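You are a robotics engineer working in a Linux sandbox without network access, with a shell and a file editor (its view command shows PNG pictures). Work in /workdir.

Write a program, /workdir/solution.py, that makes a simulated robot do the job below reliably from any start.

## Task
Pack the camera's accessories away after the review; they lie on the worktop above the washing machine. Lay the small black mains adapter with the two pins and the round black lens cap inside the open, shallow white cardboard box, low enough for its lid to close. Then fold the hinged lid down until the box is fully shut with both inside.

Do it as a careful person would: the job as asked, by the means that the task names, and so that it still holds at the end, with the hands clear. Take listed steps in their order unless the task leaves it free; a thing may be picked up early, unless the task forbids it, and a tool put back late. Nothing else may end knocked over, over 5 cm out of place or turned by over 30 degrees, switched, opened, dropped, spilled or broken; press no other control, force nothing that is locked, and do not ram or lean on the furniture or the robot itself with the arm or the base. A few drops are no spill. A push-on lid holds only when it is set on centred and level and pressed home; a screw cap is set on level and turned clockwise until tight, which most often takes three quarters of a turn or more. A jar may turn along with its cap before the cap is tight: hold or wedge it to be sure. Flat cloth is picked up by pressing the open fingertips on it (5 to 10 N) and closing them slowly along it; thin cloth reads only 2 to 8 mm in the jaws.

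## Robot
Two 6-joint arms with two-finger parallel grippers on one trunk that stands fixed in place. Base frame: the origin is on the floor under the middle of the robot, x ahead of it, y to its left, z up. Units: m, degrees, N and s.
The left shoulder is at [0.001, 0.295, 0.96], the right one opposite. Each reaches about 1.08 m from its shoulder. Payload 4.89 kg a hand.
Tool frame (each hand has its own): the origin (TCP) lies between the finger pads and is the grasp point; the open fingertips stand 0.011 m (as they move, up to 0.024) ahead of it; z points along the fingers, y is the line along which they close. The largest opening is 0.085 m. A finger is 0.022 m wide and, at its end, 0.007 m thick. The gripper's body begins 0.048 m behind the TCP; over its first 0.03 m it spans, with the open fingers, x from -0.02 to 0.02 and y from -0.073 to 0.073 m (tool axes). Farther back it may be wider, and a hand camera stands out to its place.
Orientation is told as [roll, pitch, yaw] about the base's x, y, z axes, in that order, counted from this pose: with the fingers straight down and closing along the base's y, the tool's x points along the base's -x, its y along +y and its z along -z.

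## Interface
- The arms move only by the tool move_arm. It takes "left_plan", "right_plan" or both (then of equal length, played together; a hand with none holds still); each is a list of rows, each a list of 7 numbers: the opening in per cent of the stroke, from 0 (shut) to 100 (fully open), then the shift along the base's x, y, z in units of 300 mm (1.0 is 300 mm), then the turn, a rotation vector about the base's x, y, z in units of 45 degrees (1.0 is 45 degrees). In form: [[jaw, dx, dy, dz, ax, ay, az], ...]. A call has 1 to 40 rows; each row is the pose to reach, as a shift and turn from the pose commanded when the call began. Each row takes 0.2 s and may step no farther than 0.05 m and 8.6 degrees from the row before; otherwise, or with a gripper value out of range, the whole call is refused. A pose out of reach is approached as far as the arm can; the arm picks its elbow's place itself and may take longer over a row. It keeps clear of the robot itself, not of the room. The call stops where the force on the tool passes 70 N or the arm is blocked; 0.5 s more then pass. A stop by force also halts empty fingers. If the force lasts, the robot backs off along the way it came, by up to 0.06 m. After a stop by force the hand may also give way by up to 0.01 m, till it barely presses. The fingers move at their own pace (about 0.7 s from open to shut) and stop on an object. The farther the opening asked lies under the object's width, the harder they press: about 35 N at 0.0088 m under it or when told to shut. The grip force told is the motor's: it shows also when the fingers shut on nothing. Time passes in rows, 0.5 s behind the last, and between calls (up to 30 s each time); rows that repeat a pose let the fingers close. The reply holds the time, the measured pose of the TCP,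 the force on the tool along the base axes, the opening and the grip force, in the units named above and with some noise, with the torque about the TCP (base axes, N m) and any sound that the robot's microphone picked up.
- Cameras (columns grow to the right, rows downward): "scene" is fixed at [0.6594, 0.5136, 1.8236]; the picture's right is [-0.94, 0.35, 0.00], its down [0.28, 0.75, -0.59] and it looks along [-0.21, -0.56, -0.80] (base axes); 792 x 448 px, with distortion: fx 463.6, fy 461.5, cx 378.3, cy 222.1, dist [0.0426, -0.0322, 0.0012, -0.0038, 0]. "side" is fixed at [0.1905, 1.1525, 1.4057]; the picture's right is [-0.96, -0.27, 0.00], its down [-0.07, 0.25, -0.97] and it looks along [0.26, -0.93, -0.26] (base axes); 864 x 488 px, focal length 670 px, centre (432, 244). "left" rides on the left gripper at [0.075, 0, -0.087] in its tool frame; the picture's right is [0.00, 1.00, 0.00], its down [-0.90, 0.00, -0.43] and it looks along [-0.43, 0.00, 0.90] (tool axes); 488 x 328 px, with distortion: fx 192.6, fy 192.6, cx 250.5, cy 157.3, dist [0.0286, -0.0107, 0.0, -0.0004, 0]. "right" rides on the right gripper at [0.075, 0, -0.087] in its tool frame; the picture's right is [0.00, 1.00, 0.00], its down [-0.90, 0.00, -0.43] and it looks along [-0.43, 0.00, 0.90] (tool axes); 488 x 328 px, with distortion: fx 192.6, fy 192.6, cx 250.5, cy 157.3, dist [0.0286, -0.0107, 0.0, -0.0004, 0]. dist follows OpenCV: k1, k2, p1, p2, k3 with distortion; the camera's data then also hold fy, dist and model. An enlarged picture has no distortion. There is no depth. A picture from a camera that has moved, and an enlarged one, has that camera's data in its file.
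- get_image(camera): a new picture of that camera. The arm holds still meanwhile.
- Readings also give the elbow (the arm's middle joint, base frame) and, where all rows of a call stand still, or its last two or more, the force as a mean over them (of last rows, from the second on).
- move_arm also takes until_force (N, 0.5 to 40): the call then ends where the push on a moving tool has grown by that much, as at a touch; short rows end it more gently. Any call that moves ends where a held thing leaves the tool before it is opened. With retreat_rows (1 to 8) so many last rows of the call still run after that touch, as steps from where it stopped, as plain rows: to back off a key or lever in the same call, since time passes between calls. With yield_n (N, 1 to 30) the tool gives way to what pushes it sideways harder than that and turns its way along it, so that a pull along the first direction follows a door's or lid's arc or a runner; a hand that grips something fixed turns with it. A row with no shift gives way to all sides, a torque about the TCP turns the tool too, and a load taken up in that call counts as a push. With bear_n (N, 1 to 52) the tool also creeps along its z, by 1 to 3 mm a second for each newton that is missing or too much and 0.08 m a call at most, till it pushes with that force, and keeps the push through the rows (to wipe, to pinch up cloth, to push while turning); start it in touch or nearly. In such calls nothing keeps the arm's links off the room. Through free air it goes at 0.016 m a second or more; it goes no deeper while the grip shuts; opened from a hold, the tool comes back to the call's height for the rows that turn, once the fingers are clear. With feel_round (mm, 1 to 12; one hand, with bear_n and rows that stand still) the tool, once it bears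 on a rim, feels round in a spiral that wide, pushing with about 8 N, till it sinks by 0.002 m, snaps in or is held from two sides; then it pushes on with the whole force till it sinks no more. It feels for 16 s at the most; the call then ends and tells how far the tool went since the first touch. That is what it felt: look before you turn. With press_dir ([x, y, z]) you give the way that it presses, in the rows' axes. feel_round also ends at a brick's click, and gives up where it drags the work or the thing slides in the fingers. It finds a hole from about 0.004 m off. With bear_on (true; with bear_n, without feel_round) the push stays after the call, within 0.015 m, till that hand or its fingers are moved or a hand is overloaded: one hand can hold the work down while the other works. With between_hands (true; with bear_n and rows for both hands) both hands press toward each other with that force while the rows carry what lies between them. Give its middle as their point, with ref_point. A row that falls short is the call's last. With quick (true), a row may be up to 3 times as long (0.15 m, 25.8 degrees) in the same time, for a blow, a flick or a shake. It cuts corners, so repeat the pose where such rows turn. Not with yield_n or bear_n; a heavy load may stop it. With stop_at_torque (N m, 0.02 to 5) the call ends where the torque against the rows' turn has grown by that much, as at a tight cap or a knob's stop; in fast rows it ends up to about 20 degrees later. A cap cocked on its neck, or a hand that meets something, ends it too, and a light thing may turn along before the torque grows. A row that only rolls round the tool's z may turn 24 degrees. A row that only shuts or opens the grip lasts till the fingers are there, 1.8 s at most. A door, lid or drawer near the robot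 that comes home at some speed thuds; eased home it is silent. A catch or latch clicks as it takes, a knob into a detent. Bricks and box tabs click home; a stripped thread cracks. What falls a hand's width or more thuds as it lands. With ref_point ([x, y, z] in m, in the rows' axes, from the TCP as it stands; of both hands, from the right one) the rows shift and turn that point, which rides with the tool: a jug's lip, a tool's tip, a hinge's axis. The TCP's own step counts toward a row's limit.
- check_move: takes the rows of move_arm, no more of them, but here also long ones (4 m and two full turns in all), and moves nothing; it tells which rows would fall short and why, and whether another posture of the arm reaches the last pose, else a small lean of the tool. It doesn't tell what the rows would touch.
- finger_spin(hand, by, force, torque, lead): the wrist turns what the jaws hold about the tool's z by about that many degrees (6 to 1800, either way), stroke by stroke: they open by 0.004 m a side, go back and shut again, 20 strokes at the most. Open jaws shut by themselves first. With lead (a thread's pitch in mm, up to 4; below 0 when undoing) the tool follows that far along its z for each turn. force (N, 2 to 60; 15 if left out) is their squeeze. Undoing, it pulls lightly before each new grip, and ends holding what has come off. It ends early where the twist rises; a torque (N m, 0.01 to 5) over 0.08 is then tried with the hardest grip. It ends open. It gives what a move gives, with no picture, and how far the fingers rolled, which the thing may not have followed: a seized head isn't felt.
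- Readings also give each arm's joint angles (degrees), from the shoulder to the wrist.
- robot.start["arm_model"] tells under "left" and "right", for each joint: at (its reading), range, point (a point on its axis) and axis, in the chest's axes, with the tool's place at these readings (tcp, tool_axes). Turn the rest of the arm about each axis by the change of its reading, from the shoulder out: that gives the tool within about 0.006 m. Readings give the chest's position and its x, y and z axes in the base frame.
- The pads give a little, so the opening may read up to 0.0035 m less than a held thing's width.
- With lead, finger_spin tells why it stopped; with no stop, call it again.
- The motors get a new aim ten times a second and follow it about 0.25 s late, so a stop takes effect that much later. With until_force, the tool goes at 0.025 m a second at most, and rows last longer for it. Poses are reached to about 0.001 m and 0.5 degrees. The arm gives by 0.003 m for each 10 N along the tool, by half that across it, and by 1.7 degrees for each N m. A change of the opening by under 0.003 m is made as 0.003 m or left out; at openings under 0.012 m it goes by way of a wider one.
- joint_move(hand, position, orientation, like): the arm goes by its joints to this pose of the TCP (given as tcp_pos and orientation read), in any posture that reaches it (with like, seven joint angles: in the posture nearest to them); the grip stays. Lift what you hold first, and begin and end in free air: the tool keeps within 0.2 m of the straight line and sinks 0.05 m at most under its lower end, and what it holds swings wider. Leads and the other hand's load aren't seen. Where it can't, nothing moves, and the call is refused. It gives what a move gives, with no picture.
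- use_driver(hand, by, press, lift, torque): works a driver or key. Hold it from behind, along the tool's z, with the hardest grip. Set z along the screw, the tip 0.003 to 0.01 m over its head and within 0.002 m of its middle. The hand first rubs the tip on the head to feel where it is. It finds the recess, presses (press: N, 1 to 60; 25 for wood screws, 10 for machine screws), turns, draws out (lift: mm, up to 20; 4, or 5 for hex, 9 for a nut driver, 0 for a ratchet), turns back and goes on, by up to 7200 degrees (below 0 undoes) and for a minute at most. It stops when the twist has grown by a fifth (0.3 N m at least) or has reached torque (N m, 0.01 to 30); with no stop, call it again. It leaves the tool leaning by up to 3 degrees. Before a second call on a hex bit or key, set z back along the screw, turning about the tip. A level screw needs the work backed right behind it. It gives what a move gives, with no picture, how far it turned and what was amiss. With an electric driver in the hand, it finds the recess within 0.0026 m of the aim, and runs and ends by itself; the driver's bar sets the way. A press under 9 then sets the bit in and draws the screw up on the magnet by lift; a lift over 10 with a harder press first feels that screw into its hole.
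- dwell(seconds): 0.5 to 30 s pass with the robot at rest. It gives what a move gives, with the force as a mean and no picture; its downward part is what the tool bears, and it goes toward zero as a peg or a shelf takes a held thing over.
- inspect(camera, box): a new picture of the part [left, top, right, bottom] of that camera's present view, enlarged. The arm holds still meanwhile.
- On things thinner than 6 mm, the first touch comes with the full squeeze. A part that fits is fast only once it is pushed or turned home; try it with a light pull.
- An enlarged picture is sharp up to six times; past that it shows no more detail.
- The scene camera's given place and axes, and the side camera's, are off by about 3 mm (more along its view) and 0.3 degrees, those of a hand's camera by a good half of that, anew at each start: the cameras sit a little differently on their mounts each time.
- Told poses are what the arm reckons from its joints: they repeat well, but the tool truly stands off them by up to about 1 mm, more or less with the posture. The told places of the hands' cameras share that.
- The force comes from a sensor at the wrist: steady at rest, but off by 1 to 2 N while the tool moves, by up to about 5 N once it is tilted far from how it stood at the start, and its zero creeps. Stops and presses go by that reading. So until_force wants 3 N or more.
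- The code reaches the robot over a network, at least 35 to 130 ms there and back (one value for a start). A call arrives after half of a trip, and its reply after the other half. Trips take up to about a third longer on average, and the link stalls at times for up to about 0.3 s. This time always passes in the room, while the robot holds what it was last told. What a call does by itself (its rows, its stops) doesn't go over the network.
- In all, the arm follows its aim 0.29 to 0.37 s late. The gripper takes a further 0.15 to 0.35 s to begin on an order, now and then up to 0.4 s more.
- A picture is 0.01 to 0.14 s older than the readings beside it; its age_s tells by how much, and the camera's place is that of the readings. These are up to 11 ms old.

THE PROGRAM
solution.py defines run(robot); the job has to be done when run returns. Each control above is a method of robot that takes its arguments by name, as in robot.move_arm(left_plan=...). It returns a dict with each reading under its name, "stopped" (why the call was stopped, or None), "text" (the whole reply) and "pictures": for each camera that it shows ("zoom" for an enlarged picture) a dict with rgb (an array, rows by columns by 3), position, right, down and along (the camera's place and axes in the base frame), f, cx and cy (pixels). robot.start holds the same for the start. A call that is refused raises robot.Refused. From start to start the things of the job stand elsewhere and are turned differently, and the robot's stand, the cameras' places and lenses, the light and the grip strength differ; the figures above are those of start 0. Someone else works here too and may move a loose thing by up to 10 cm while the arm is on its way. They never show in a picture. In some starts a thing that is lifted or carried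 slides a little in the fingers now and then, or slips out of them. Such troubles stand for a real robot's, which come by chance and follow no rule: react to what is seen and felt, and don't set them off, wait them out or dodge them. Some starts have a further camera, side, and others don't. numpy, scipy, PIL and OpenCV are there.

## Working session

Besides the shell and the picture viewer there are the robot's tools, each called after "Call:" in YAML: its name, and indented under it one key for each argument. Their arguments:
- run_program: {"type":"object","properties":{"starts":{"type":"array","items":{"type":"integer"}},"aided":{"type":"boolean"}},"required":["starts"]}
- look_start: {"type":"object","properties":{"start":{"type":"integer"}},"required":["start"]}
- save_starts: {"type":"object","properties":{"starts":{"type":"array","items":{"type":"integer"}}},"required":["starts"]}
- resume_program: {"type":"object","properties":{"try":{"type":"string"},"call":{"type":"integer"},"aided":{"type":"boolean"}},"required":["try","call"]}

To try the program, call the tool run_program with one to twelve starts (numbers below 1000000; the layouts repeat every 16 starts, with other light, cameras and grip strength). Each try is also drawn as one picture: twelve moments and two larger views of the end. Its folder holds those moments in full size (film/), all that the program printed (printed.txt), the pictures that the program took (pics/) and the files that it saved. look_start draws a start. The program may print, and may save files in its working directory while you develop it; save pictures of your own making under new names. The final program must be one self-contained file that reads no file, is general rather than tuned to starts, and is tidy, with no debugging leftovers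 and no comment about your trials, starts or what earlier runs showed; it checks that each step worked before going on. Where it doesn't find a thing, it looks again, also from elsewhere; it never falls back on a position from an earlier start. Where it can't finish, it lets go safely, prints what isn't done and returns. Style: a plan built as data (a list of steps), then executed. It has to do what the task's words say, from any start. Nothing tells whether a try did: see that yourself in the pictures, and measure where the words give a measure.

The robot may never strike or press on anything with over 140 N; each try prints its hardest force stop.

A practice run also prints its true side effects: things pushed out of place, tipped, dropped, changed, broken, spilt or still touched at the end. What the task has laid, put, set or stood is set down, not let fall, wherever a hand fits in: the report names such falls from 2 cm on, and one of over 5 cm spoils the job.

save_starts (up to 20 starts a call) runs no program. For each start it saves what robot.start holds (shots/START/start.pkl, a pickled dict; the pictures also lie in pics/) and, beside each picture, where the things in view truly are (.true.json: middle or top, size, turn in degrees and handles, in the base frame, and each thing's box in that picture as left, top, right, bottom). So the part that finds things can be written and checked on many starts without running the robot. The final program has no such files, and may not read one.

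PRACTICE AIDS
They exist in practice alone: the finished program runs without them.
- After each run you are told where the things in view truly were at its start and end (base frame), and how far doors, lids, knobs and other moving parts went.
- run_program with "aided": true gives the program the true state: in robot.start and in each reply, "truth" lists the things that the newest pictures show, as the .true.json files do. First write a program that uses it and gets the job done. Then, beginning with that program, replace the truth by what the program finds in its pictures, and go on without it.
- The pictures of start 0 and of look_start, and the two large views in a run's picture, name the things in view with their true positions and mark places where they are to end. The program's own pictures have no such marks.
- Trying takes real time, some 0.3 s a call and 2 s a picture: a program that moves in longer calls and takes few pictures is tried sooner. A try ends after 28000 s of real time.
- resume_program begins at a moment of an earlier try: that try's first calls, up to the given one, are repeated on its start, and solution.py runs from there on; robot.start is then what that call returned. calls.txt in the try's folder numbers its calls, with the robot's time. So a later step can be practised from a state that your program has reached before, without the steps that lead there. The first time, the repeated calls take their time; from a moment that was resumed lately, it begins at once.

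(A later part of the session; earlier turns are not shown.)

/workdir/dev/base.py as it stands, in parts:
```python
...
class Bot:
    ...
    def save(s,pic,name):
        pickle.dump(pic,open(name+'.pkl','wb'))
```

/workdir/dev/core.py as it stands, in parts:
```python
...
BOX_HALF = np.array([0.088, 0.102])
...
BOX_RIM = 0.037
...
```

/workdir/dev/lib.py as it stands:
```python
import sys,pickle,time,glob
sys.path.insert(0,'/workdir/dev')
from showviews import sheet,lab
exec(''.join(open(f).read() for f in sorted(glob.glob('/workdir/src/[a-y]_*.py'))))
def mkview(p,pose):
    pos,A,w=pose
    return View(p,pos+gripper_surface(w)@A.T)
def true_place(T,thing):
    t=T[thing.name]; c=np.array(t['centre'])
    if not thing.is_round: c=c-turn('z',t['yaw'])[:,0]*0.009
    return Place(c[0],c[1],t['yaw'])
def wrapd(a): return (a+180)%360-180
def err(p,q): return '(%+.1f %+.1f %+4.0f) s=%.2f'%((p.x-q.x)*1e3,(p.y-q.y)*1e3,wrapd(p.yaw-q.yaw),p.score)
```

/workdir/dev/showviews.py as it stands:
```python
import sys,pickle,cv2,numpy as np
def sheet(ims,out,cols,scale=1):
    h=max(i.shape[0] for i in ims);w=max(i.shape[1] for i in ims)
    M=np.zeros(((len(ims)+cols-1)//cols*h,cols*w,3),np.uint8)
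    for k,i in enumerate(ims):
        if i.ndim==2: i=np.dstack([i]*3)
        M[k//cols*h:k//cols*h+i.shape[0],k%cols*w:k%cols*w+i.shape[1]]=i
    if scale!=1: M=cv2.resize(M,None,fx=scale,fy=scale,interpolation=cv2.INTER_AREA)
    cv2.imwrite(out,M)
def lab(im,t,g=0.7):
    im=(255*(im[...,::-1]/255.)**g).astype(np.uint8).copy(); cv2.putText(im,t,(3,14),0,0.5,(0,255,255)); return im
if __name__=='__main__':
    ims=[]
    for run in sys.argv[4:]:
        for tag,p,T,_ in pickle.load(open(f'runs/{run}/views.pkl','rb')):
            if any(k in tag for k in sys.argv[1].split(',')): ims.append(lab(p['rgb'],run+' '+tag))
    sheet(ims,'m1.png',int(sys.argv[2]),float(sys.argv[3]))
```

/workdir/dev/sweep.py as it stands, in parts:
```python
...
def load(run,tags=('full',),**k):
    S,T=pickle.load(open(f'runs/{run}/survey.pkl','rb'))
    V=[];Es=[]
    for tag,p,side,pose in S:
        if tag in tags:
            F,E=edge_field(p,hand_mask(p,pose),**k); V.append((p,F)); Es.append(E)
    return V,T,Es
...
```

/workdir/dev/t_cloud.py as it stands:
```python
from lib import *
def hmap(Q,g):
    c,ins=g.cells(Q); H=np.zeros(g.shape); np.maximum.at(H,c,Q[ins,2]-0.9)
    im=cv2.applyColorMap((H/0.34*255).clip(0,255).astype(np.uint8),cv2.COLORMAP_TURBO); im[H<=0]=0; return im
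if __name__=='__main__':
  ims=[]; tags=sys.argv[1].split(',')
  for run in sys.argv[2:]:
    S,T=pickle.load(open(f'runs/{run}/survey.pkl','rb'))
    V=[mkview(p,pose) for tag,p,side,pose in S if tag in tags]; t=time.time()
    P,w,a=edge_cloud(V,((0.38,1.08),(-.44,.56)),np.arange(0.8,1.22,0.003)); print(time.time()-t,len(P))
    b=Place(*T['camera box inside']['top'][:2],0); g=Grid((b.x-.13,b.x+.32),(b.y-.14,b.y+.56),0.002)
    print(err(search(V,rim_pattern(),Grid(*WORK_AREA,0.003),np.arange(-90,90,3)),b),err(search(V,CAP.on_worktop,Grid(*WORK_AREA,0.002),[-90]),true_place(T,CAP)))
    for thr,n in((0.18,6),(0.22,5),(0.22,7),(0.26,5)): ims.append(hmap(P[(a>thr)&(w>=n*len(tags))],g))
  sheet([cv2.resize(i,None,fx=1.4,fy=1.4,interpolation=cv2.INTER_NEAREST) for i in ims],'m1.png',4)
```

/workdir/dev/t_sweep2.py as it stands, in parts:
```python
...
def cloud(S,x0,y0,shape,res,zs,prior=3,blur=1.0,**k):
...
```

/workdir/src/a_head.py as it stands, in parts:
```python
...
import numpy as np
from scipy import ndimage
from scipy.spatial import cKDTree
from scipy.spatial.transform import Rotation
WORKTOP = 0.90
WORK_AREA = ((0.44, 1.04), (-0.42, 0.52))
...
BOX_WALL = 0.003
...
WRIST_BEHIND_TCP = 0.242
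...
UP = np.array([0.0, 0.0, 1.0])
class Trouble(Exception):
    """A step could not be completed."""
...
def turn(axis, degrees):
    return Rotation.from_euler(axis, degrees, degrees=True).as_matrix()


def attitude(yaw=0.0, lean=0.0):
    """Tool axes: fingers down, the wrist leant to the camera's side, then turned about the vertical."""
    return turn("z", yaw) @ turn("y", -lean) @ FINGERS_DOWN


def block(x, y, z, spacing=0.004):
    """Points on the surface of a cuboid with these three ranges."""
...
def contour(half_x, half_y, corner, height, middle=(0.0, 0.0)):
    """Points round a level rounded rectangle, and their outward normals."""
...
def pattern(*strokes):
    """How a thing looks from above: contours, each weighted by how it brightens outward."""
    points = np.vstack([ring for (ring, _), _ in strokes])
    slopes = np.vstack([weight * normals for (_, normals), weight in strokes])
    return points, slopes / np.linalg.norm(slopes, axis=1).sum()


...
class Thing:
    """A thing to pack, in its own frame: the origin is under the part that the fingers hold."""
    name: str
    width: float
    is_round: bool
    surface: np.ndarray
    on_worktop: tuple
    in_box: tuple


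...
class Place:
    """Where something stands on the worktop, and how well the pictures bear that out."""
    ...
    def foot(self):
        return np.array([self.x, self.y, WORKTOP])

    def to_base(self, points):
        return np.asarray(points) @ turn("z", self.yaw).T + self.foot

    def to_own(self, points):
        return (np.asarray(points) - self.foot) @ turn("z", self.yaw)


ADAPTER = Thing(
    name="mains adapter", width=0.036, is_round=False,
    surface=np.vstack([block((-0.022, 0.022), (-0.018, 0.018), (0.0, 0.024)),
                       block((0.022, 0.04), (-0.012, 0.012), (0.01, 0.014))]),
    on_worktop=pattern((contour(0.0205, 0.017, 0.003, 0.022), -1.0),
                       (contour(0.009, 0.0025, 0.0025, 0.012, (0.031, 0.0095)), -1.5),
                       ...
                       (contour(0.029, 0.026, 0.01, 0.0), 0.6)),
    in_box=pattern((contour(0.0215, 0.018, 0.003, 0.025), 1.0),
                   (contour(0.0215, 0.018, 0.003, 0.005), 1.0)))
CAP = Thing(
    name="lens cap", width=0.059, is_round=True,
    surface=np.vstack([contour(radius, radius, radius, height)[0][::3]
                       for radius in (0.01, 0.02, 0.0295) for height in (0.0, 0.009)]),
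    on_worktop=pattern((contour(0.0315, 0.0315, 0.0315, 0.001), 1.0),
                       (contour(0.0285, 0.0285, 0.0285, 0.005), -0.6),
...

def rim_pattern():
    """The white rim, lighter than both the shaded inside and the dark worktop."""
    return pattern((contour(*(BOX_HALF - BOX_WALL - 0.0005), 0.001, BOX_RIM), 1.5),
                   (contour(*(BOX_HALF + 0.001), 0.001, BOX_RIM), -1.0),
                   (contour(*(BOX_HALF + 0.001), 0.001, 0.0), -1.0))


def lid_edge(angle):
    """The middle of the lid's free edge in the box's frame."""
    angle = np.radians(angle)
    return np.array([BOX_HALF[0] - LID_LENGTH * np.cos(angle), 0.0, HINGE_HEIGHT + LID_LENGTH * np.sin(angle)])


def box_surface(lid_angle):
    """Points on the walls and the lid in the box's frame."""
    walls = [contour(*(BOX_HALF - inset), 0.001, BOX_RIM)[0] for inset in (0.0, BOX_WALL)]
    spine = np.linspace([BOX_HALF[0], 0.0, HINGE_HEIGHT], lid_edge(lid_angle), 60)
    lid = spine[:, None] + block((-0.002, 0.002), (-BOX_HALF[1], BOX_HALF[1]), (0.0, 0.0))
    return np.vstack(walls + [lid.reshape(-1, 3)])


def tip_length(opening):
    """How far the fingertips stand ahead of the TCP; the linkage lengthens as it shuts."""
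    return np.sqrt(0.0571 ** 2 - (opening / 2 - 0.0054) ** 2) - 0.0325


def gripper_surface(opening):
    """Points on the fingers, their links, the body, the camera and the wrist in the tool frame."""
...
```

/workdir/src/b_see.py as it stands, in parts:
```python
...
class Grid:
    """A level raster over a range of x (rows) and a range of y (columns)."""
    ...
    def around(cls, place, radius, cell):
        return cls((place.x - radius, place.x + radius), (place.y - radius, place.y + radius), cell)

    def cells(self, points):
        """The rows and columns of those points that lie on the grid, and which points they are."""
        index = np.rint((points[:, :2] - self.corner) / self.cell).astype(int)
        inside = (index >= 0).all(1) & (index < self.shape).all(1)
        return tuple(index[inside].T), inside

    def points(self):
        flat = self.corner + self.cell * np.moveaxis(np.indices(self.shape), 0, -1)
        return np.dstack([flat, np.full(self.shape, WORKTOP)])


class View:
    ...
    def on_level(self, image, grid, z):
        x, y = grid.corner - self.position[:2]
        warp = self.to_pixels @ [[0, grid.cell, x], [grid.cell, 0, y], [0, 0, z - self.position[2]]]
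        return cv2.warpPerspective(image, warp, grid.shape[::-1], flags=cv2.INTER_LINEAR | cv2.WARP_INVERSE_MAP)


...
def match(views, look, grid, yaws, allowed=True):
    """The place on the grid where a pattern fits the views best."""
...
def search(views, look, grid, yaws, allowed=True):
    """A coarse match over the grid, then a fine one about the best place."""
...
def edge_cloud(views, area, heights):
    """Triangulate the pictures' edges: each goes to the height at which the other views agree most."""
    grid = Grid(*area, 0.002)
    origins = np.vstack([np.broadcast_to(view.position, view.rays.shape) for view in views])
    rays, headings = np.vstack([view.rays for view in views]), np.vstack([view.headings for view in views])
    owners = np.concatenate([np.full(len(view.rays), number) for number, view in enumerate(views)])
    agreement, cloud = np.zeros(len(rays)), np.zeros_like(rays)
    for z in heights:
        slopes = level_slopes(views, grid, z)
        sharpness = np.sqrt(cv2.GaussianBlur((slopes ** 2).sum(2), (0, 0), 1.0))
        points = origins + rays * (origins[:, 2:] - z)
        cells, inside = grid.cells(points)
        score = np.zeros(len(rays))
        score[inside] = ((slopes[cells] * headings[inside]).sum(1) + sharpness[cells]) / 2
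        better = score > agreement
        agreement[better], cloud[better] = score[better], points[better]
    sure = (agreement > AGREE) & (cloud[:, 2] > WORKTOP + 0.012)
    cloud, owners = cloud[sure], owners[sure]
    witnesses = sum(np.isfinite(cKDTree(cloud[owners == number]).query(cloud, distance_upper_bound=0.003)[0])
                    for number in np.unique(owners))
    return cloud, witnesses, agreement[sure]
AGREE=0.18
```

View /workdir/m1.png

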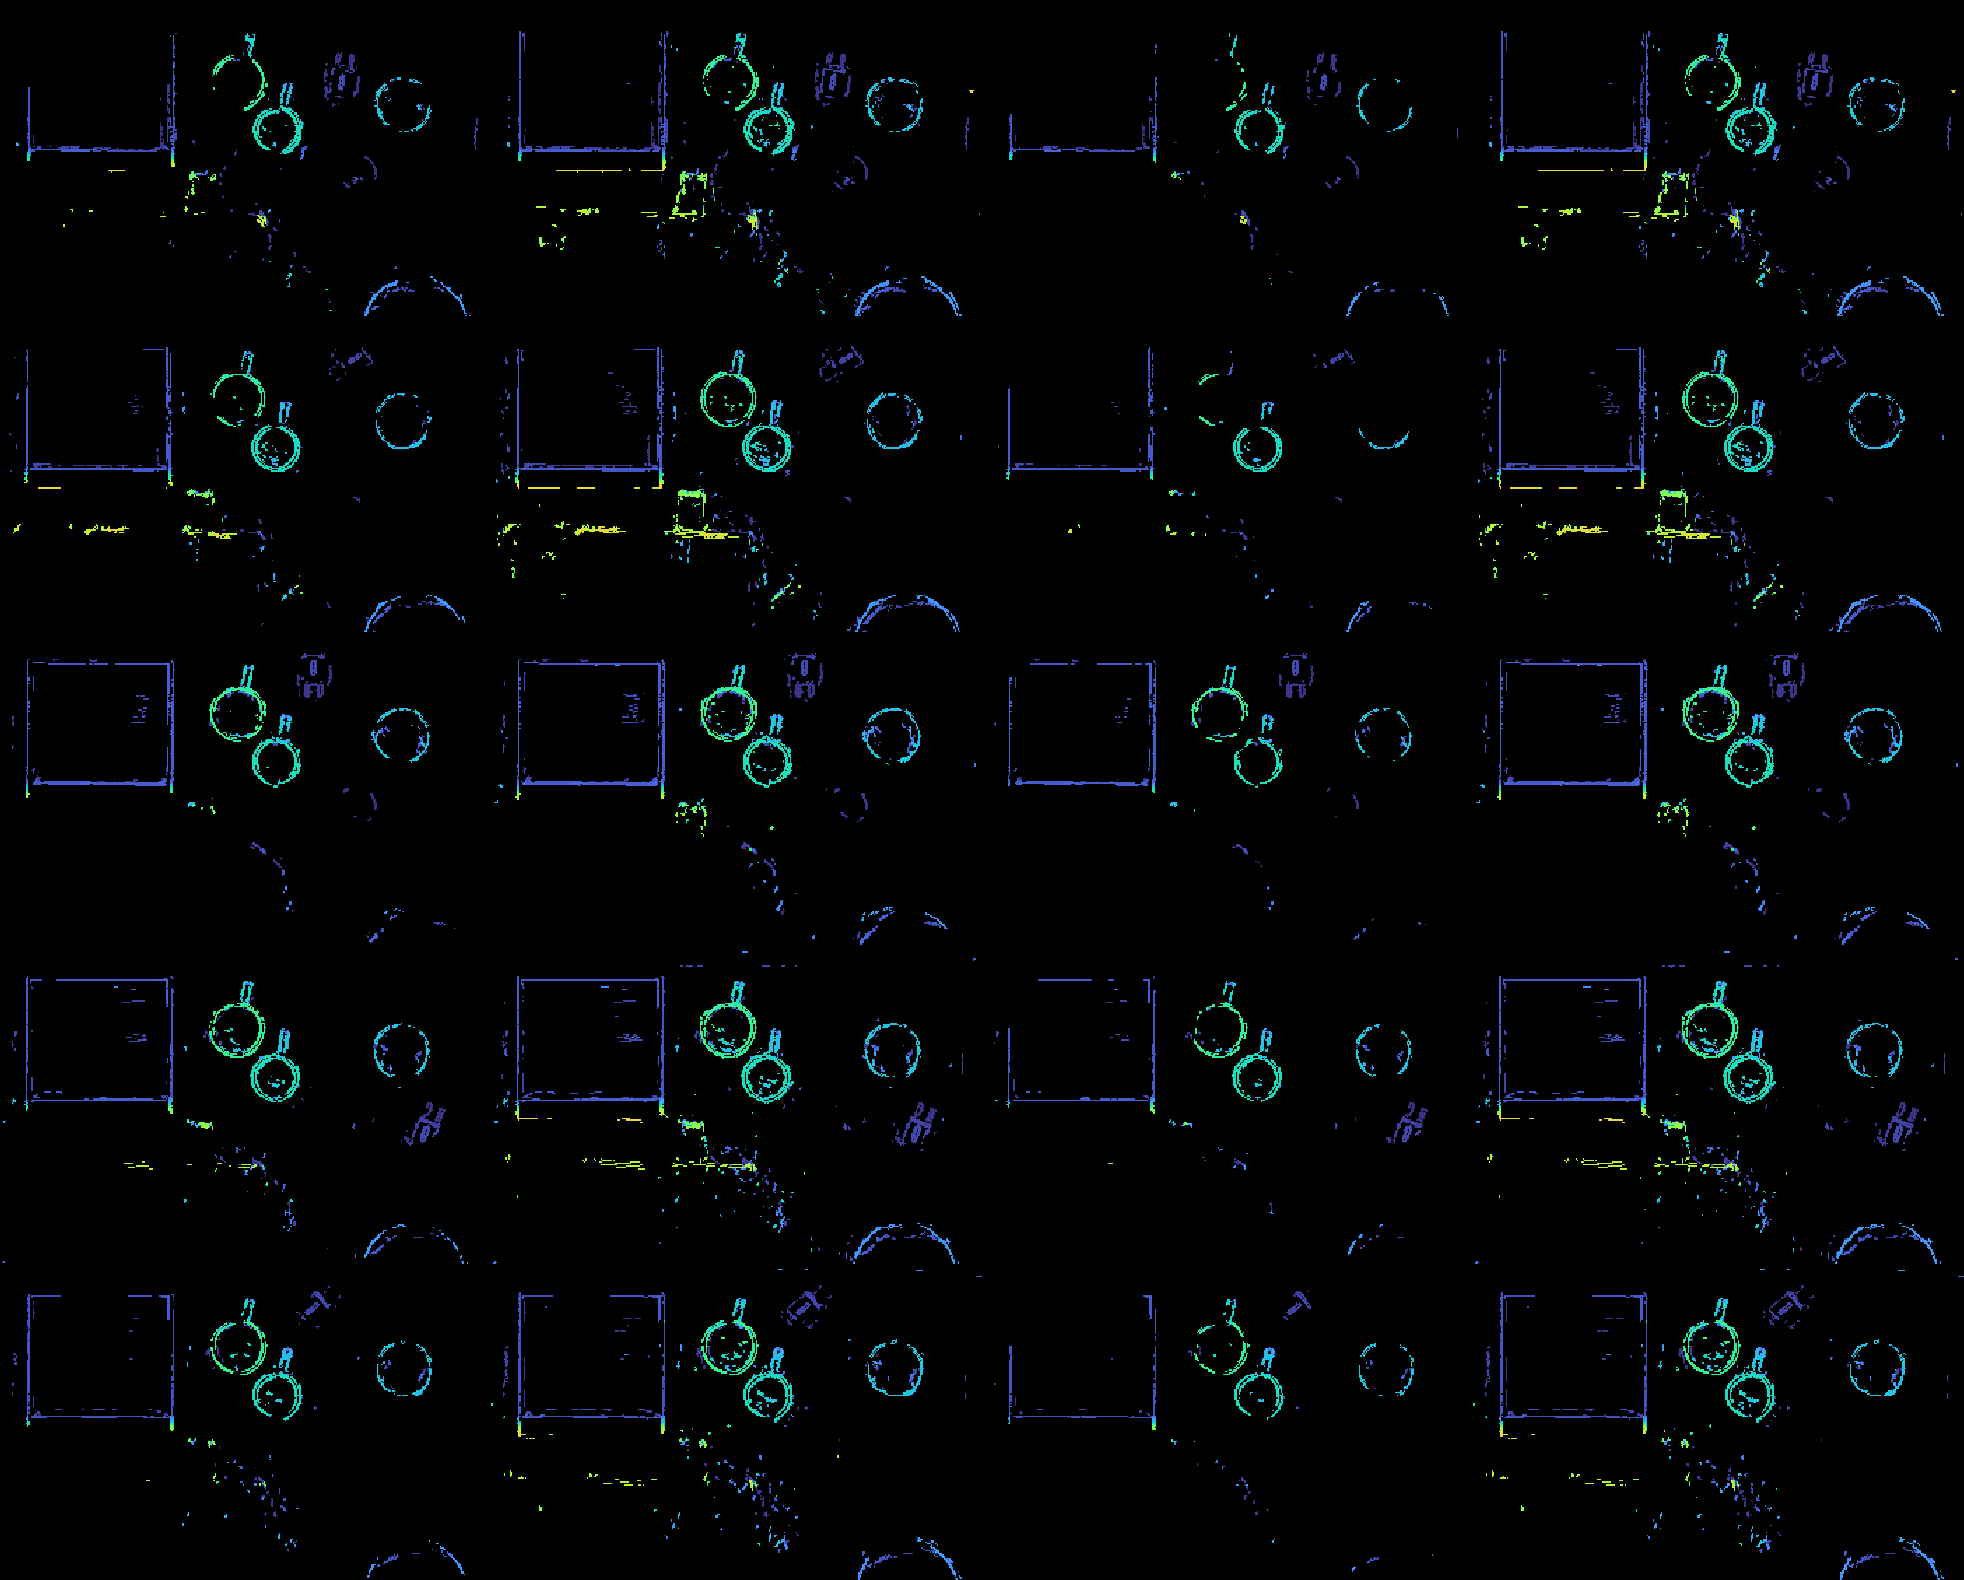

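```bash
cd /workdir && cat > dev/t_box2.py <<'E'
from lib import *
def part(c,f): p,n=c; m=f(n); return p[m],n[m]
R=lambda o,z=BOX_RIM: contour(*(BOX_HALF+o),0.001,z)
side=lambda n:abs(n[:,1])>.5; front=lambda n:n[:,0]<-.5; back=lambda n:n[:,0]>.5
pats={'a':pattern((R(-.003),1),(part(R(.002),side),-1)),
 'b':pattern((part(R(-.002),front),1),(part(R(.002),side),-1),(part(R(-.005),side),.5),(part(R(-.0025),back),-.5),(part(R(.0005),back),.5)),
 'c':pattern((part(R(-.002),front),1),(part(R(.002),side),-1)),
 'd':pattern((part(R(-.002),front),1),(part(R(.002),side),-1),(part(R(.001,0),front),-.7))}
for run in sys.argv[1:]:
    S,T=pickle.load(open(f'runs/{run}/survey.pkl','rb'))
    b=Place(*T['camera box inside']['top'][:2],0)
    for tags in(('mid','full'),):
      V=[mkview(p,pose) for tag,p,side_,pose in S if tag in tags]; out=[]
      for n,pt in pats.items():
        g=Grid(*WORK_AREA,0.002); y=np.arange(-179,180,2)
        out.append(n+err(search(V,pt,g,y),b)+'/%.2f'%match(V,pt,g,y,np.linalg.norm(g.points()-b.foot,axis=2)>.006).score)
      print(*out)
E
time python3 dev/t_box2.py 012_start{5,8,3,13,10,14}
```

```text
a(-44.3 +203.7   -0) s=0.18/0.17 b(-3.6 +3.7   -1) s=0.32/0.25 c(-2.3 +3.7   -0) s=0.43/0.37 d(-3.0 +3.7   -1) s=0.42/0.37
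a(+1.7 -0.3   -0) s=0.22/0.16 b(-0.9 +0.4   -0) s=0.37/0.26 c(+1.7 +0.4 +180) s=0.50/0.38 d(-0.3 +0.4   -0) s=0.47/0.33
a(+1.0 +1.1   -0) s=0.31/0.19 b(-1.6 +1.0   -0) s=0.50/0.35 c(-0.9 +1.0   -0) s=0.64/0.50 d(-1.6 +1.0   -0) s=0.66/0.45
a(+0.4 -0.3   -0) s=0.27/0.17 b(-2.3 -0.3   -0) s=0.44/0.30 c(-0.9 -0.3   -0) s=0.58/0.45 d(-1.6 -0.3   -0) s=0.59/0.41
a(+3.1 +1.7   -0) s=0.26/0.19 b(-0.3 +1.7   -0) s=0.48/0.30 c(+0.4 +1.7   -0) s=0.57/0.42 d(+0.4 +1.7   -0) s=0.59/0.41
a(+0.4 +1.7   -0) s=0.17/0.14 b(-1.6 +2.4   -0) s=0.32/0.22 c(-1.0 +2.4   -0) s=0.46/0.37 d(-1.0 +2.4   -0) s=0.49/0.37
real	1m56.513s
user	1m58.523s
sys	0m1.037s
```

```bash
cd /workdir && python3 - <<'E'
s=open('src/a_head.py').read()
a=s.index("def rim_pattern"); b=s.index("def lid_edge")
s=s[:a]+'''def rim_pattern():
    """The white walls, lighter than the dark worktop and than the shade behind the front wall."""
    def facing(axis, signs, offset, height):
        points, normals = contour(*(BOX_HALF + offset), 0.001, height)
        chosen = np.isin(np.rint(normals[:, axis]), signs)
        return points[chosen], normals[chosen]

    return pattern((facing(0, [-1], -BOX_WALL, BOX_RIM), 1.0), (facing(0, [-1], 0.0, 0.0), -0.7),
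                   (facing(1, [-1, 1], 0.002, BOX_RIM), -1.0))


'''+s[b:]
open('src/a_head.py','w').write(s)
E
cat > dev/t_close.py <<'E'
from lib import *
ims=[]
for run in sorted(glob.glob('runs/*/views.pkl')):
    seen=set();out=[]
    for tag,p,T,pose in pickle.load(open(run,'rb')):
        if tag.split()[0] not in('hover','low') or tag in seen: continue
        seen.add(tag)
        th=CAP if 'cap' in tag else ADAPTER; q=true_place(T,th); v=mkview(p,pose)
        g=Grid.around(q,0.12,0.0015); yaws=[q.yaw] if th.is_round else np.arange(0,360,8)
        r=search([v],th.on_worktop,g,yaws)
        f=match([v],th.on_worktop,g,yaws,np.linalg.norm(g.points()-q.foot,axis=2)>0.012)
        out.append(tag[0]+th.name[0]+err(r,q)+'/%.2f'%f.score)
    print(run[5:16],*out)
E
python3 dev/t_close.py
```

```text
006_start0/ hm(-0.5 -1.0   +1) s=0.29/0.19 lm(-2.7 -1.0   -1) s=0.21/0.15 hl(+0.3 +0.3   +0) s=0.36/0.09 ll(+0.3 +1.1   +0) s=0.26/0.08
006_start5/ hm(-1.0 +1.7   +1) s=0.18/0.12 lm(-7.8 -37.2  -86) s=0.11/0.10 hl(-0.4 -0.4   +0) s=0.33/0.07 ll(+0.3 +0.3   +0) s=0.20/0.05
007_start0/
008_start0/
008_start3/
009_start0/
010_start6/
011_start1/ hm(-0.3 +0.4   -0) s=0.29/0.16 lm(-7.1 +73.9  +38) s=0.21/0.23
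011_start2/ hm(-1.2 +1.0   -2) s=0.36/0.19 lm(-3.3 -1.1   +1) s=0.22/0.13 hl(+0.3 -1.2   +0) s=0.39/0.10 ll(+0.3 -1.2   +0) s=0.27/0.08
011_start21 hm(+50.7 -71.7   -9) s=0.20/0.17 lm(+68.0 -1.8 -178) s=0.25/0.24 hl(-1.2 -1.2   +0) s=0.37/0.09 ll(-1.2 -0.4   +0) s=0.27/0.07
011_start4/ hm(-2.7 +2.7   +0) s=0.26/0.17 lm(-9.3 -8.6 -174) s=0.14/0.13 hl(+0.3 -1.2   +0) s=0.36/0.09 ll(+0.3 -1.2   +0) s=0.21/0.09
011_start7/ hm(+1.2 +2.0   -1) s=0.26/0.14 lm(-26.5 +60.5  +17) s=0.09/0.12 hl(-4.2 +1.0   +0) s=0.32/0.07 ll(-3.4 +1.1   +0) s=0.20/0.06
011_start8/ hm(-1.1 +1.2   -2) s=0.36/0.14 lm(-3.2 -0.2   +2) s=0.23/0.13 hl(-1.2 -1.9   +0) s=0.35/0.09 ll(-0.4 -1.2   +0) s=0.24/0.08
011_start9/ hm(-1.7 -8.6 +180) s=0.18/0.16 lm(-37.6 +2.8  +90) s=0.17/0.15 hl(+1.8 -1.2   +0) s=0.38/0.08 ll(+1.1 -0.5   +0) s=0.23/0.07
```

```bash
cd /workdir && cat > dev/t_close2.py <<'E'
from lib import *
ims=[]
for run in sorted(glob.glob('runs/*/views.pkl')):
    seen=set()
    for tag,p,T,pose in pickle.load(open(run,'rb')):
        if tag not in('hover mains adapter',) or tag in seen: continue
        seen.add(tag)
        q=true_place(T,ADAPTER); v=mkview(p,pose); g=Grid.around(q,0.06,0.0004)
        im=v.on_level(p['rgb'],g,0.924)[...,::-1].astype(float); im=np.clip(im/np.median(im[im>0])*110,0,255).astype(np.uint8).copy()
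        (i,j),_=g.cells(q.to_base(contour(.0215,.018,.003,0)[0][::5])); im[i,j]=(0,0,255)
        cv2.putText(im,run[9:16]+str(np.round(v.position-q.foot,2)),(3,14),0,0.45,(0,255,255)); ims.append(im)
sheet(ims,'m1.png',5)
E
python3 dev/t_close2.py
```

```text
(no output)
```

View /workdir/m1.png

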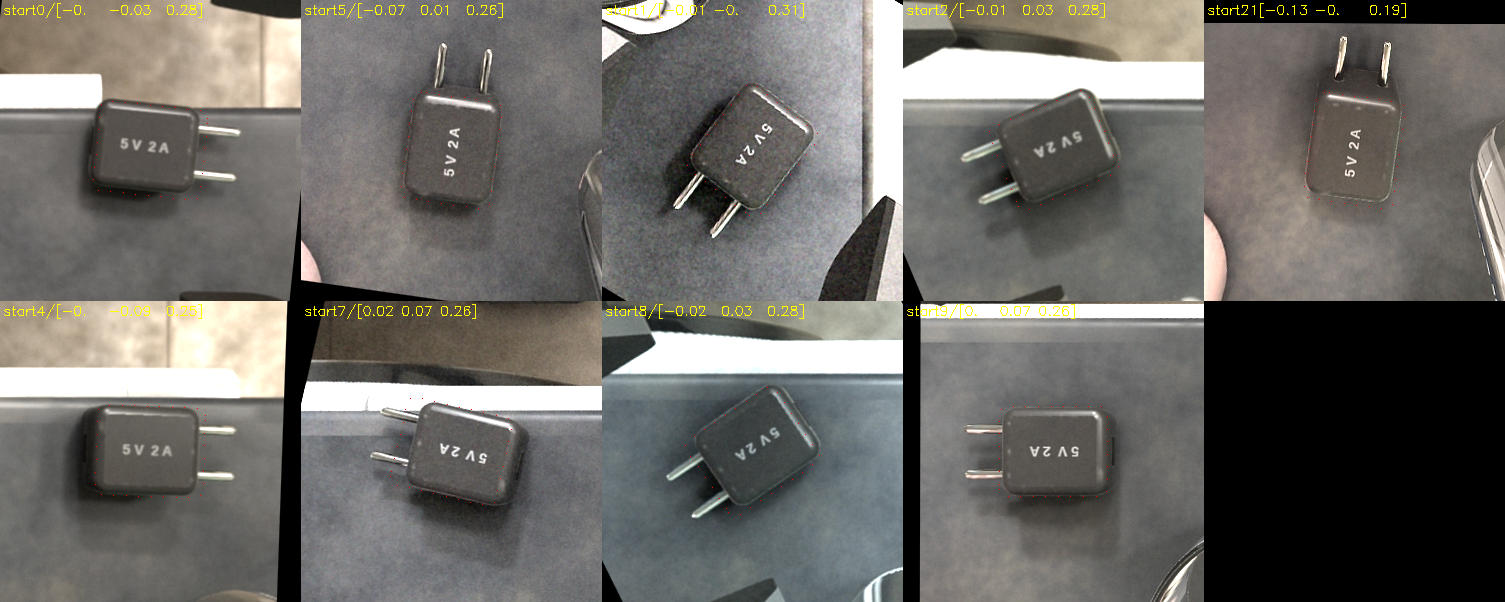

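```bash
cd /workdir && python3 - <<'E'
s=open('src/a_head.py').read()
a=s.index("    on_worktop=pattern((contour(0.0205"); b=s.index("    in_box=pattern((contour(0.0215")
s=s[:a]+'''    on_worktop=pattern((contour(0.0195, 0.0165, 0.004, 0.022), -0.7),
                       (contour(0.0225, 0.0195, 0.005, 0.012), 0.7),
                       (contour(0.011, 0.003, 0.002, 0.024), -1.0),
                       (contour(0.009, 0.0018, 0.0018, 0.012, (0.03, 0.0095)), -1.5),
                       (contour(0.009, 0.0018, 0.0018, 0.012, (0.03, -0.0095)), -1.5),
                       (contour(0.029, 0.026, 0.01, 0.0), 0.3)),
'''+s[b:]
s=s.replace("from scipy import ndimage\n","from scipy import ndimage, sparse\nfrom scipy.sparse.csgraph import dijkstra\n")
s=s.replace('''    width: float
    is_round: bool''','''    width: float
    height: float
    is_round: bool''').replace('width=0.036, is_round','width=0.036, height=0.024, is_round').replace('width=0.059, is_round','width=0.059, height=0.009, is_round')
open('src/a_head.py','w').write(s)
s=open('src/b_see.py').read()
s=s.replace('''    return cloud, witnesses, agreement[sure]
AGREE=0.18
''','''    return cloud[witnesses >= WITNESSES]
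AGREE=0.22
WITNESSES=5
''')
open('src/b_see.py','w').write(s)
E
cat > src/c_plan.py <<'E'

# ---------------------------------------------------------------- planning

VOXEL = 0.004
LEVELS = (0.0, 0.012, 0.045)  # a thing's underside: at rest, carried, and lifted over the box's wall
LEVEL_COSTS = (0.0, 0.0, 25.0)
LEANS = (-40, -25, -10, 0, 10, 25, 40)
YAW_STEP = 15
YAW_RANGE = (-150, 120)
JAW_PLAY = 0.012
HOVER = 0.15


class Room:
    """The distance to what stands on the worktop. All below a seen point counts as solid."""

    def __init__(self, points, anchor):
        low = anchor - VOXEL * np.ceil((anchor - np.array(WORK_AREA)[:, 0] + 0.25) / VOXEL)
        self.grid = Grid(*zip(low, np.array(WORK_AREA)[:, 1] + 0.25), VOXEL)
        cells, inside = self.grid.cells(points)
        heights = np.full(self.grid.shape, -1.0)
        np.maximum.at(heights, cells, points[inside, 2] - WORKTOP)
        free = VOXEL * (np.arange(90) - 0.5) > heights[..., None]
        self.distance = np.moveaxis(VOXEL * ndimage.distance_transform_edt(free), 2, 0).astype(np.float32)

    def clearance(self, points):
        (rows, columns), inside = self.grid.cells(points)
        layers = np.clip(np.rint((points[inside, 2] - WORKTOP) / VOXEL), 0, len(self.distance) - 1)
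        return self.distance[layers.astype(int), rows, columns].min(initial=1.0)

    def clearance_map(self, offsets, rows, columns):
        """The clearance of a body, given about a foot on the worktop, at each of these cells."""
        voxels = np.rint(offsets[np.argsort(offsets[:, 2])] / VOXEL).astype(int)
        underside = voxels[np.unique(voxels[:, 0] * 1000 + voxels[:, 1], return_index=True)[1]]
        least = np.ones((len(rows), len(columns)), np.float32)
        for i, j, k in underside[underside[:, 2] < len(self.distance)]:
            np.minimum(least, self.distance[max(k, 0), rows.start + i:rows.stop + i:rows.step,
                                            columns.start + j:columns.stop + j:columns.step], out=least)
        return least


def left_arm_stretch(tcp, axes):
    """The span that upper arm and forearm must make for this pose; straight, they span 0.817."""
    wrist = tcp - WRIST_BEHIND_TCP * axes[:, 2] - [0.06, 0.42, 0.96]
    in_plane = np.sqrt(np.maximum(wrist[..., 0] ** 2 + wrist[..., 1] ** 2 - 0.127 ** 2, 0)) - 0.1
    return np.hypot(in_plane, wrist[..., 2])


def hold_offset(thing, yaw, lean):
    """The TCP as seen from the foot of a thing held with the fingertips just above its underside."""
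    along = attitude(yaw, lean)[:, 2]
    tip_height = 0.001 + 0.011 * abs(np.sin(np.radians(lean)))
    to_middle = max(thing.height / 2 - tip_height, 0.0) / -along[2]
    return UP * (tip_height + to_middle * -along[2]) - along * (tip_length(thing.width) - to_middle)


@dataclass(frozen=True)
class Route:
    """One carry with one grip. Each stop is x, y, the underside's height and the tool's yaw."""
    lean: float
    stops: np.ndarray
    clearance: float


def plan_route(thing, place, box, obstacles, zone):
    """The best grip and low carry toward a zone of the box, as far as the next set-down.

    The search runs over grips, heights, turns and places. The thing stays level, and it stays
    behind the box's front and between the box and where it lay, so over known worktop.
    """
    room = Room(obstacles, np.array([place.x, place.y]))
    (row, column), _ = room.grid.cells(place.foot[None])
    box_feet = box.to_base(block(*zip(-BOX_HALF, BOX_HALF), (0.0, 0.0), 1.0))
    low = np.minimum(place.foot - 0.004, box_feet.min(0) + 0.03)[:2]
    high = np.maximum(place.foot + [0.08, 0.03, 0], box_feet.max(0) + [0.14, 0, 0])[:2]
    before, after = np.floor([(place.foot[:2] - low), (high - place.foot[:2])] / np.array(2 * VOXEL)).astype(int)
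    rows, columns = (range(at[0] - 2 * back, at[0] + 2 * on + 1, 2) for at, back, on in zip((row, column), before, after))
    feet = room.grid.points()[np.ix_(rows, columns)]

    turns = (0.0 if thing.is_round else place.yaw) + np.arange(0, 360, YAW_STEP)
    flips = (0,) if thing.is_round else (0, 180)
    tool_yaws = (turns + np.array(flips)[:, None] + 180) % 360 - 180
    shape = (len(flips), len(LEANS), len(LEVELS), len(turns), *feet.shape[:2])
    cost, clear = np.full(shape, np.inf, np.float32), np.zeros(shape, np.float32)
    gripper = gripper_surface(thing.width + JAW_PLAY)
    for (h, height), (t, spin) in product(enumerate(LEVELS), enumerate(turns)):
        load = room.clearance_map(thing.surface @ turn("z", spin).T + UP * height, rows, columns)
        for f, (n, lean) in product(range(len(flips)), enumerate(LEANS)):
            yaw = tool_yaws[f, t]
            if not YAW_RANGE[0] <= yaw <= YAW_RANGE[1] or thing.is_round and abs(lean) > 25:
                continue
            axes, tcp = attitude(yaw, lean), hold_offset(thing, yaw, lean) + UP * height
            body = tcp + gripper @ axes.T
            is_tip = body[:, 2] < height + 0.015
            tips, rest = (room.clearance_map(body[part], rows, columns) for part in (is_tip, ~is_tip))
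            stretch = left_arm_stretch(feet + tcp + UP * (HOVER if h == 0 else 0), axes)
            crowding = np.exp((0.018 - np.minimum(load, tips)) / 0.003) + np.exp((0.018 - rest) / 0.003)
            price = 1 + LEVEL_COSTS[h] + (lean / 20) ** 4 + crowding + np.exp((stretch - 0.785) / 0.008)
            clear[f, n, h, t] = np.minimum(tips, rest)
            cost[f, n, h, t] = np.where((clear[f, n, h, t] > 0.005) & (stretch < 0.805), price, np.inf)

    node = np.full(shape, -1, np.int32)
    node[np.isfinite(cost)] = np.arange(np.isfinite(cost).sum())
    prices, links = cost[np.isfinite(cost)], []

    def link(first, second, length, toll=0.0):
        both = (first >= 0) & (second >= 0)
        first, second = first[both], second[both]
        links.append((length * (prices[first] + prices[second]) / 2 + toll, first, second))

    resting, carried = node[:, :, 0], node[:, :, 1:]
    link(carried[..., 1:, :], carried[..., :-1, :], 2 * VOXEL)
    link(carried[..., 1:], carried[..., :-1], 2 * VOXEL)
    link(carried[..., 1:, 1:], carried[..., :-1, :-1], 2.83 * VOXEL)
    link(carried[..., 1:, :-1], carried[..., :-1, 1:], 2.83 * VOXEL)
    link(carried, np.roll(carried, 1, axis=3), 0.015)
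    link(node[:, :, 1], node[:, :, 2], 0.02)
    link(resting, node[:, :, 1], 0.1, toll=1.0)
    link(resting[:, 1:], resting[:, :-1], 0.001)
    link(resting[1:], resting[:-1], 0.001)
    weights, *ends = (np.concatenate(part) for part in zip(*links))
    starts = resting[:, :, slice(None) if thing.is_round else slice(1), before[0], before[1]]
    if not (starts >= 0).any():
        raise Trouble(f"there is no room to grip the {thing.name}")
    totals, parents, _ = dijkstra(sparse.csr_matrix((weights, ends), shape=(len(prices),) * 2), directed=False,
                                  indices=starts[starts >= 0], min_only=True, return_predecessors=True)

    own_feet = box.to_own(feet)[..., :2]
    fits = []
    for spin in turns:
        outline = (thing.surface @ turn("z", spin - box.yaw).T)[:, :2]
        fits.append(((own_feet + outline.min(0) >= zone[0]) & (own_feet + outline.max(0) <= zone[1])).all(-1))
    goals = resting[(resting >= 0) & np.array(fits)]
    if not np.isfinite(totals[goals]).any():
        raise Trouble(f"there is no clear way to the box for the {thing.name}")
    path = [goals[totals[goals].argmin()]]
    while parents[path[0]] >= 0:
        path.insert(0, parents[path[0]])

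    states = np.argwhere(node >= 0)[path]
    lifted = np.argmax(states[:, 2] > 0)
    f, n, h, t, i, j = states[lifted - 1:lifted + np.argmax(states[lifted:, 2] == 0) + 1].T
    stops = np.c_[feet[i, j, :2], np.array(LEVELS)[h], tool_yaws[f, t]]
    DEBUG.update(total=totals[path[-1]], clear=clear[f, n, h, t, i, j], states=states, nodes=len(prices))
    return Route(LEANS[n[0]], stops, float(clear[f, n, h, t, i, j].min()))
DEBUG={}
E
cat > dev/t_plan.py <<'E'
from lib import *
import os
from t_cloud import hmap
def cloud_of(run):
    f=f'runs/{run}/cloud.npy'
    S,T=pickle.load(open(f'runs/{run}/survey.pkl','rb'))
    if not os.path.exists(f):
        import lib; lib.WITNESSES=9
        V=[mkview(p,pose) for tag,p,side,pose in S]
        np.save(f,edge_cloud(V,((0.38,1.08),(-.44,.56)),np.arange(0.8,1.22,0.003)))
    return np.load(f),T
LAY={0:(0,0,.518,.28,84),1:(.05,.1,.71,.267,-38),2:(0,.05,.523,.158,-67),3:(.1,.05,.533,.097,1),4:(0,0,.524,.186,88),5:(0,0,.579,.138,172),6:(.05,.1,.731,.235,-174),7:(.05,0,.519,.117,-103),8:(0,.1,.536,.149,-56),9:(0,.05,.56,.13,-90),10:(.05,0,.515,.27,-91),11:(.05,.05,.531,.259,21),12:(.05,.05,.531,.147,-109),13:(.05,.05,.729,.263,157),14:(.05,.05,.527,.102,129),15:(.1,.05,.549,.142,6)}
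def draw(obs,box,r,thing,txt):
    g=Grid((box.x-.15,box.x+.25),(box.y-.13,box.y+.55),0.0014); im=hmap(obs,g)
    G=gripper_surface(thing.width+JAW_PLAY)
    for k,(x,y,h,yaw) in enumerate(r.stops):
        u,v=int((y-g.corner[1])/g.cell),int((x-g.corner[0])/g.cell)
        cv2.circle(im,(u,v),2,(255,255,255) if h<.02 else (0,0,255),-1)
        if k%6==0 or k==len(r.stops)-1:
            A=attitude(yaw,r.lean); e=A[:2,1]*.055/g.cell; c=A[:2,0]*.08/g.cell
            cv2.line(im,(int(u-e[1]),int(v-e[0])),(int(u+e[1]),int(v+e[0])),(160,160,160)); cv2.line(im,(u,v),(int(u+c[1]),int(v+c[0])),(255,0,255))
    cv2.putText(im,txt,(3,14),0,0.5,(0,255,255)); return im
if __name__=='__main__':
    P,T=cloud_of('012_start8'); b0=Place(*T['camera box inside']['top'][:2],0)
    P=P[~(abs(b0.to_own(P)[:,:2]-[.012,0])<BOX_HALF+[.02,.008]).all(1)&(P[:,2]>.93)]-[0,.1,0]
    ims=[]
    for s in map(int,sys.argv[1:]):
        dx,dy,x,y,yaw=LAY[s]; box=Place(.6+dx,-.21+dy,0); cap=Place(.72+dx,.16+dy,0)
        ad=Place(x+dx-.009*np.cos(np.radians(yaw)),y+dy-.009*np.sin(np.radians(yaw)),yaw)
        base=np.vstack([P+[dx,dy,0],box.to_base(box_surface(98))])
        inner=BOX_HALF-.012
        for th,pl,zone in((ADAPTER,ad,(-inner,[inner[0],0.01])),(CAP,cap,(-inner,inner))):
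          for rep in range(3):
            obs=np.vstack([base,cap.to_base(CAP.surface) if th is ADAPTER else ad.to_base(ADAPTER.surface)])
            t=time.time()
            try: r=plan_route(th,pl,box,obs,zone)
            except Trouble as e: print(s,e); break
            txt='%d %s lean %d yaw %.0f>%.0f cost %.1f'%(s,th.name[:1],r.lean,r.stops[0,3],r.stops[-1,3],DEBUG['total'])
            print(txt,'t %.1f n %d'%(time.time()-t,DEBUG['nodes']),''.join('%x'%min(15,round(c*500)) for c in DEBUG['clear']))
            ims.append(draw(obs,box,r,th,txt))
            pl=Place(*r.stops[-1,:2],pl.yaw+r.stops[-1,3]-r.stops[0,3])
            if th is ADAPTER: ad=pl
            if (abs(box.to_own(pl.foot)[:2])<BOX_HALF).all(): break
    sheet(ims,'m1.png',4)
E
python3 dev/t_plan.py 0 5 3 13 10
```

```text
0 there is no clear way to the box for the mains adapter
0 there is no clear way to the box for the lens cap
5 there is no clear way to the box for the mains adapter
5 there is no clear way to the box for the lens cap
3 there is no clear way to the box for the mains adapter
3 there is no clear way to the box for the lens cap
13 there is no clear way to the box for the mains adapter
13 there is no clear way to the box for the lens cap
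10 m lean 0 yaw 89>-46 cost 91.2 t 4.0 n 365842 77adfccbdfffffffffedddccdffffffffffffffeb99
10 m lean 40 yaw -46>14 cost 88.2 t 3.4 n 113798 ffffc8644766666644444744466a86668ca76679be7bdddddb8
10 there is no clear way to the box for the lens cap
```

View /workdir/m1.png

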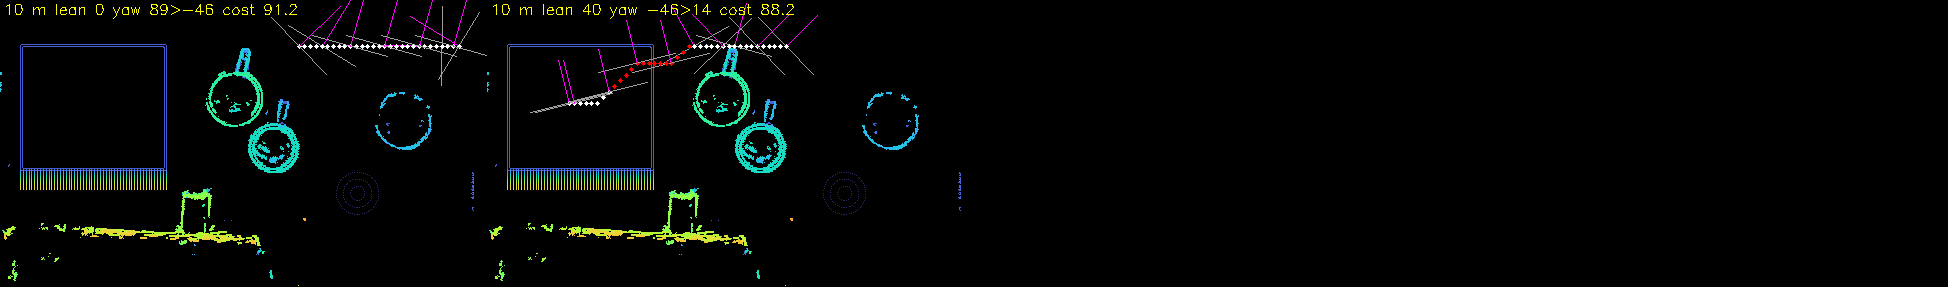

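```bash
cd /workdir && cat > dev/t_gap.py <<'E'
from t_plan import *
P,T=cloud_of('012_start8'); b0=Place(*T['camera box inside']['top'][:2],0)
P=P[~(abs(b0.to_own(P)[:,:2]-[.012,0])<BOX_HALF+[.02,.008]).all(1)&(P[:,2]>.93)]-[0,.1,0]
box=Place(.6,-.21,0); obs=np.vstack([P,box.to_base(box_surface(98))])
room=Room(obs,np.array([.6,0])); (r0,c0),_=room.grid.cells(np.array([[.58,-.16,0]]))
rows,cols=range(r0[0],r0[0]+55),range(c0[0],c0[0]+80)
ims=[]
def widest(C):
    # bottleneck clearance through (yaw,x,y)
    for th in np.arange(.024,0,-.001):
        L,_=ndimage.label(C>=th-1e-6,np.ones((3,3,3)))
        if (set(np.unique(L[:,:,-1]))&set(np.unique(L[:,:,18])))-{0}: return th
    return 0
for th in(ADAPTER,CAP):
  for play in (0.0,):
    G=gripper_surface(th.width+play)
    for h in (.012,.028,.045):
        best=np.zeros((len(rows),len(cols))); out=[]
        for lean in (-40,-30,-20,-10,0,10,20,30):
            C=[]
            for yaw in range(-180,180,10):
                A=attitude(yaw,lean); body=np.vstack([hold_offset(th,yaw,lean)+G@A.T,(th.surface*[-1,1,1] if th is CAP else th.surface[th.surface[:,0]<.023])@turn('z',yaw).T])+UP*h
                C.append(room.clearance_map(body,rows,cols))
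            C=np.array(C); best=np.maximum(best,C.max(0)); out.append('%d:%d'%(lean,widest(C)*1e3))
        print(th.name,h,*out)
        im=cv2.applyColorMap(np.clip(best/.024*255,0,255).astype(np.uint8),cv2.COLORMAP_TURBO)
        im[room.distance[2,rows.start:rows.stop,cols.start:cols.stop]==0]=255
        ims.append(cv2.resize(im,None,fx=6,fy=6,interpolation=cv2.INTER_NEAREST))
sheet(ims,'m1.png',3)
E
python3 dev/t_gap.py
```

```text
mains adapter 0.012 -40:0 -30:0 -20:0 -10:0 0:0 10:0 20:0 30:0
mains adapter 0.028 -40:0 -30:0 -20:0 -10:0 0:0 10:0 20:0 30:0
mains adapter 0.045 -40:0 -30:0 -20:0 -10:0 0:0 10:3 20:0 30:0
lens cap 0.012 -40:0 -30:0 -20:0 -10:0 0:0 10:0 20:0 30:0
lens cap 0.028 -40:0 -30:0 -20:0 -10:0 0:0 10:0 20:0 30:0
lens cap 0.045 -40:0 -30:0 -20:0 -10:0 0:0 10:0 20:0 30:0
```

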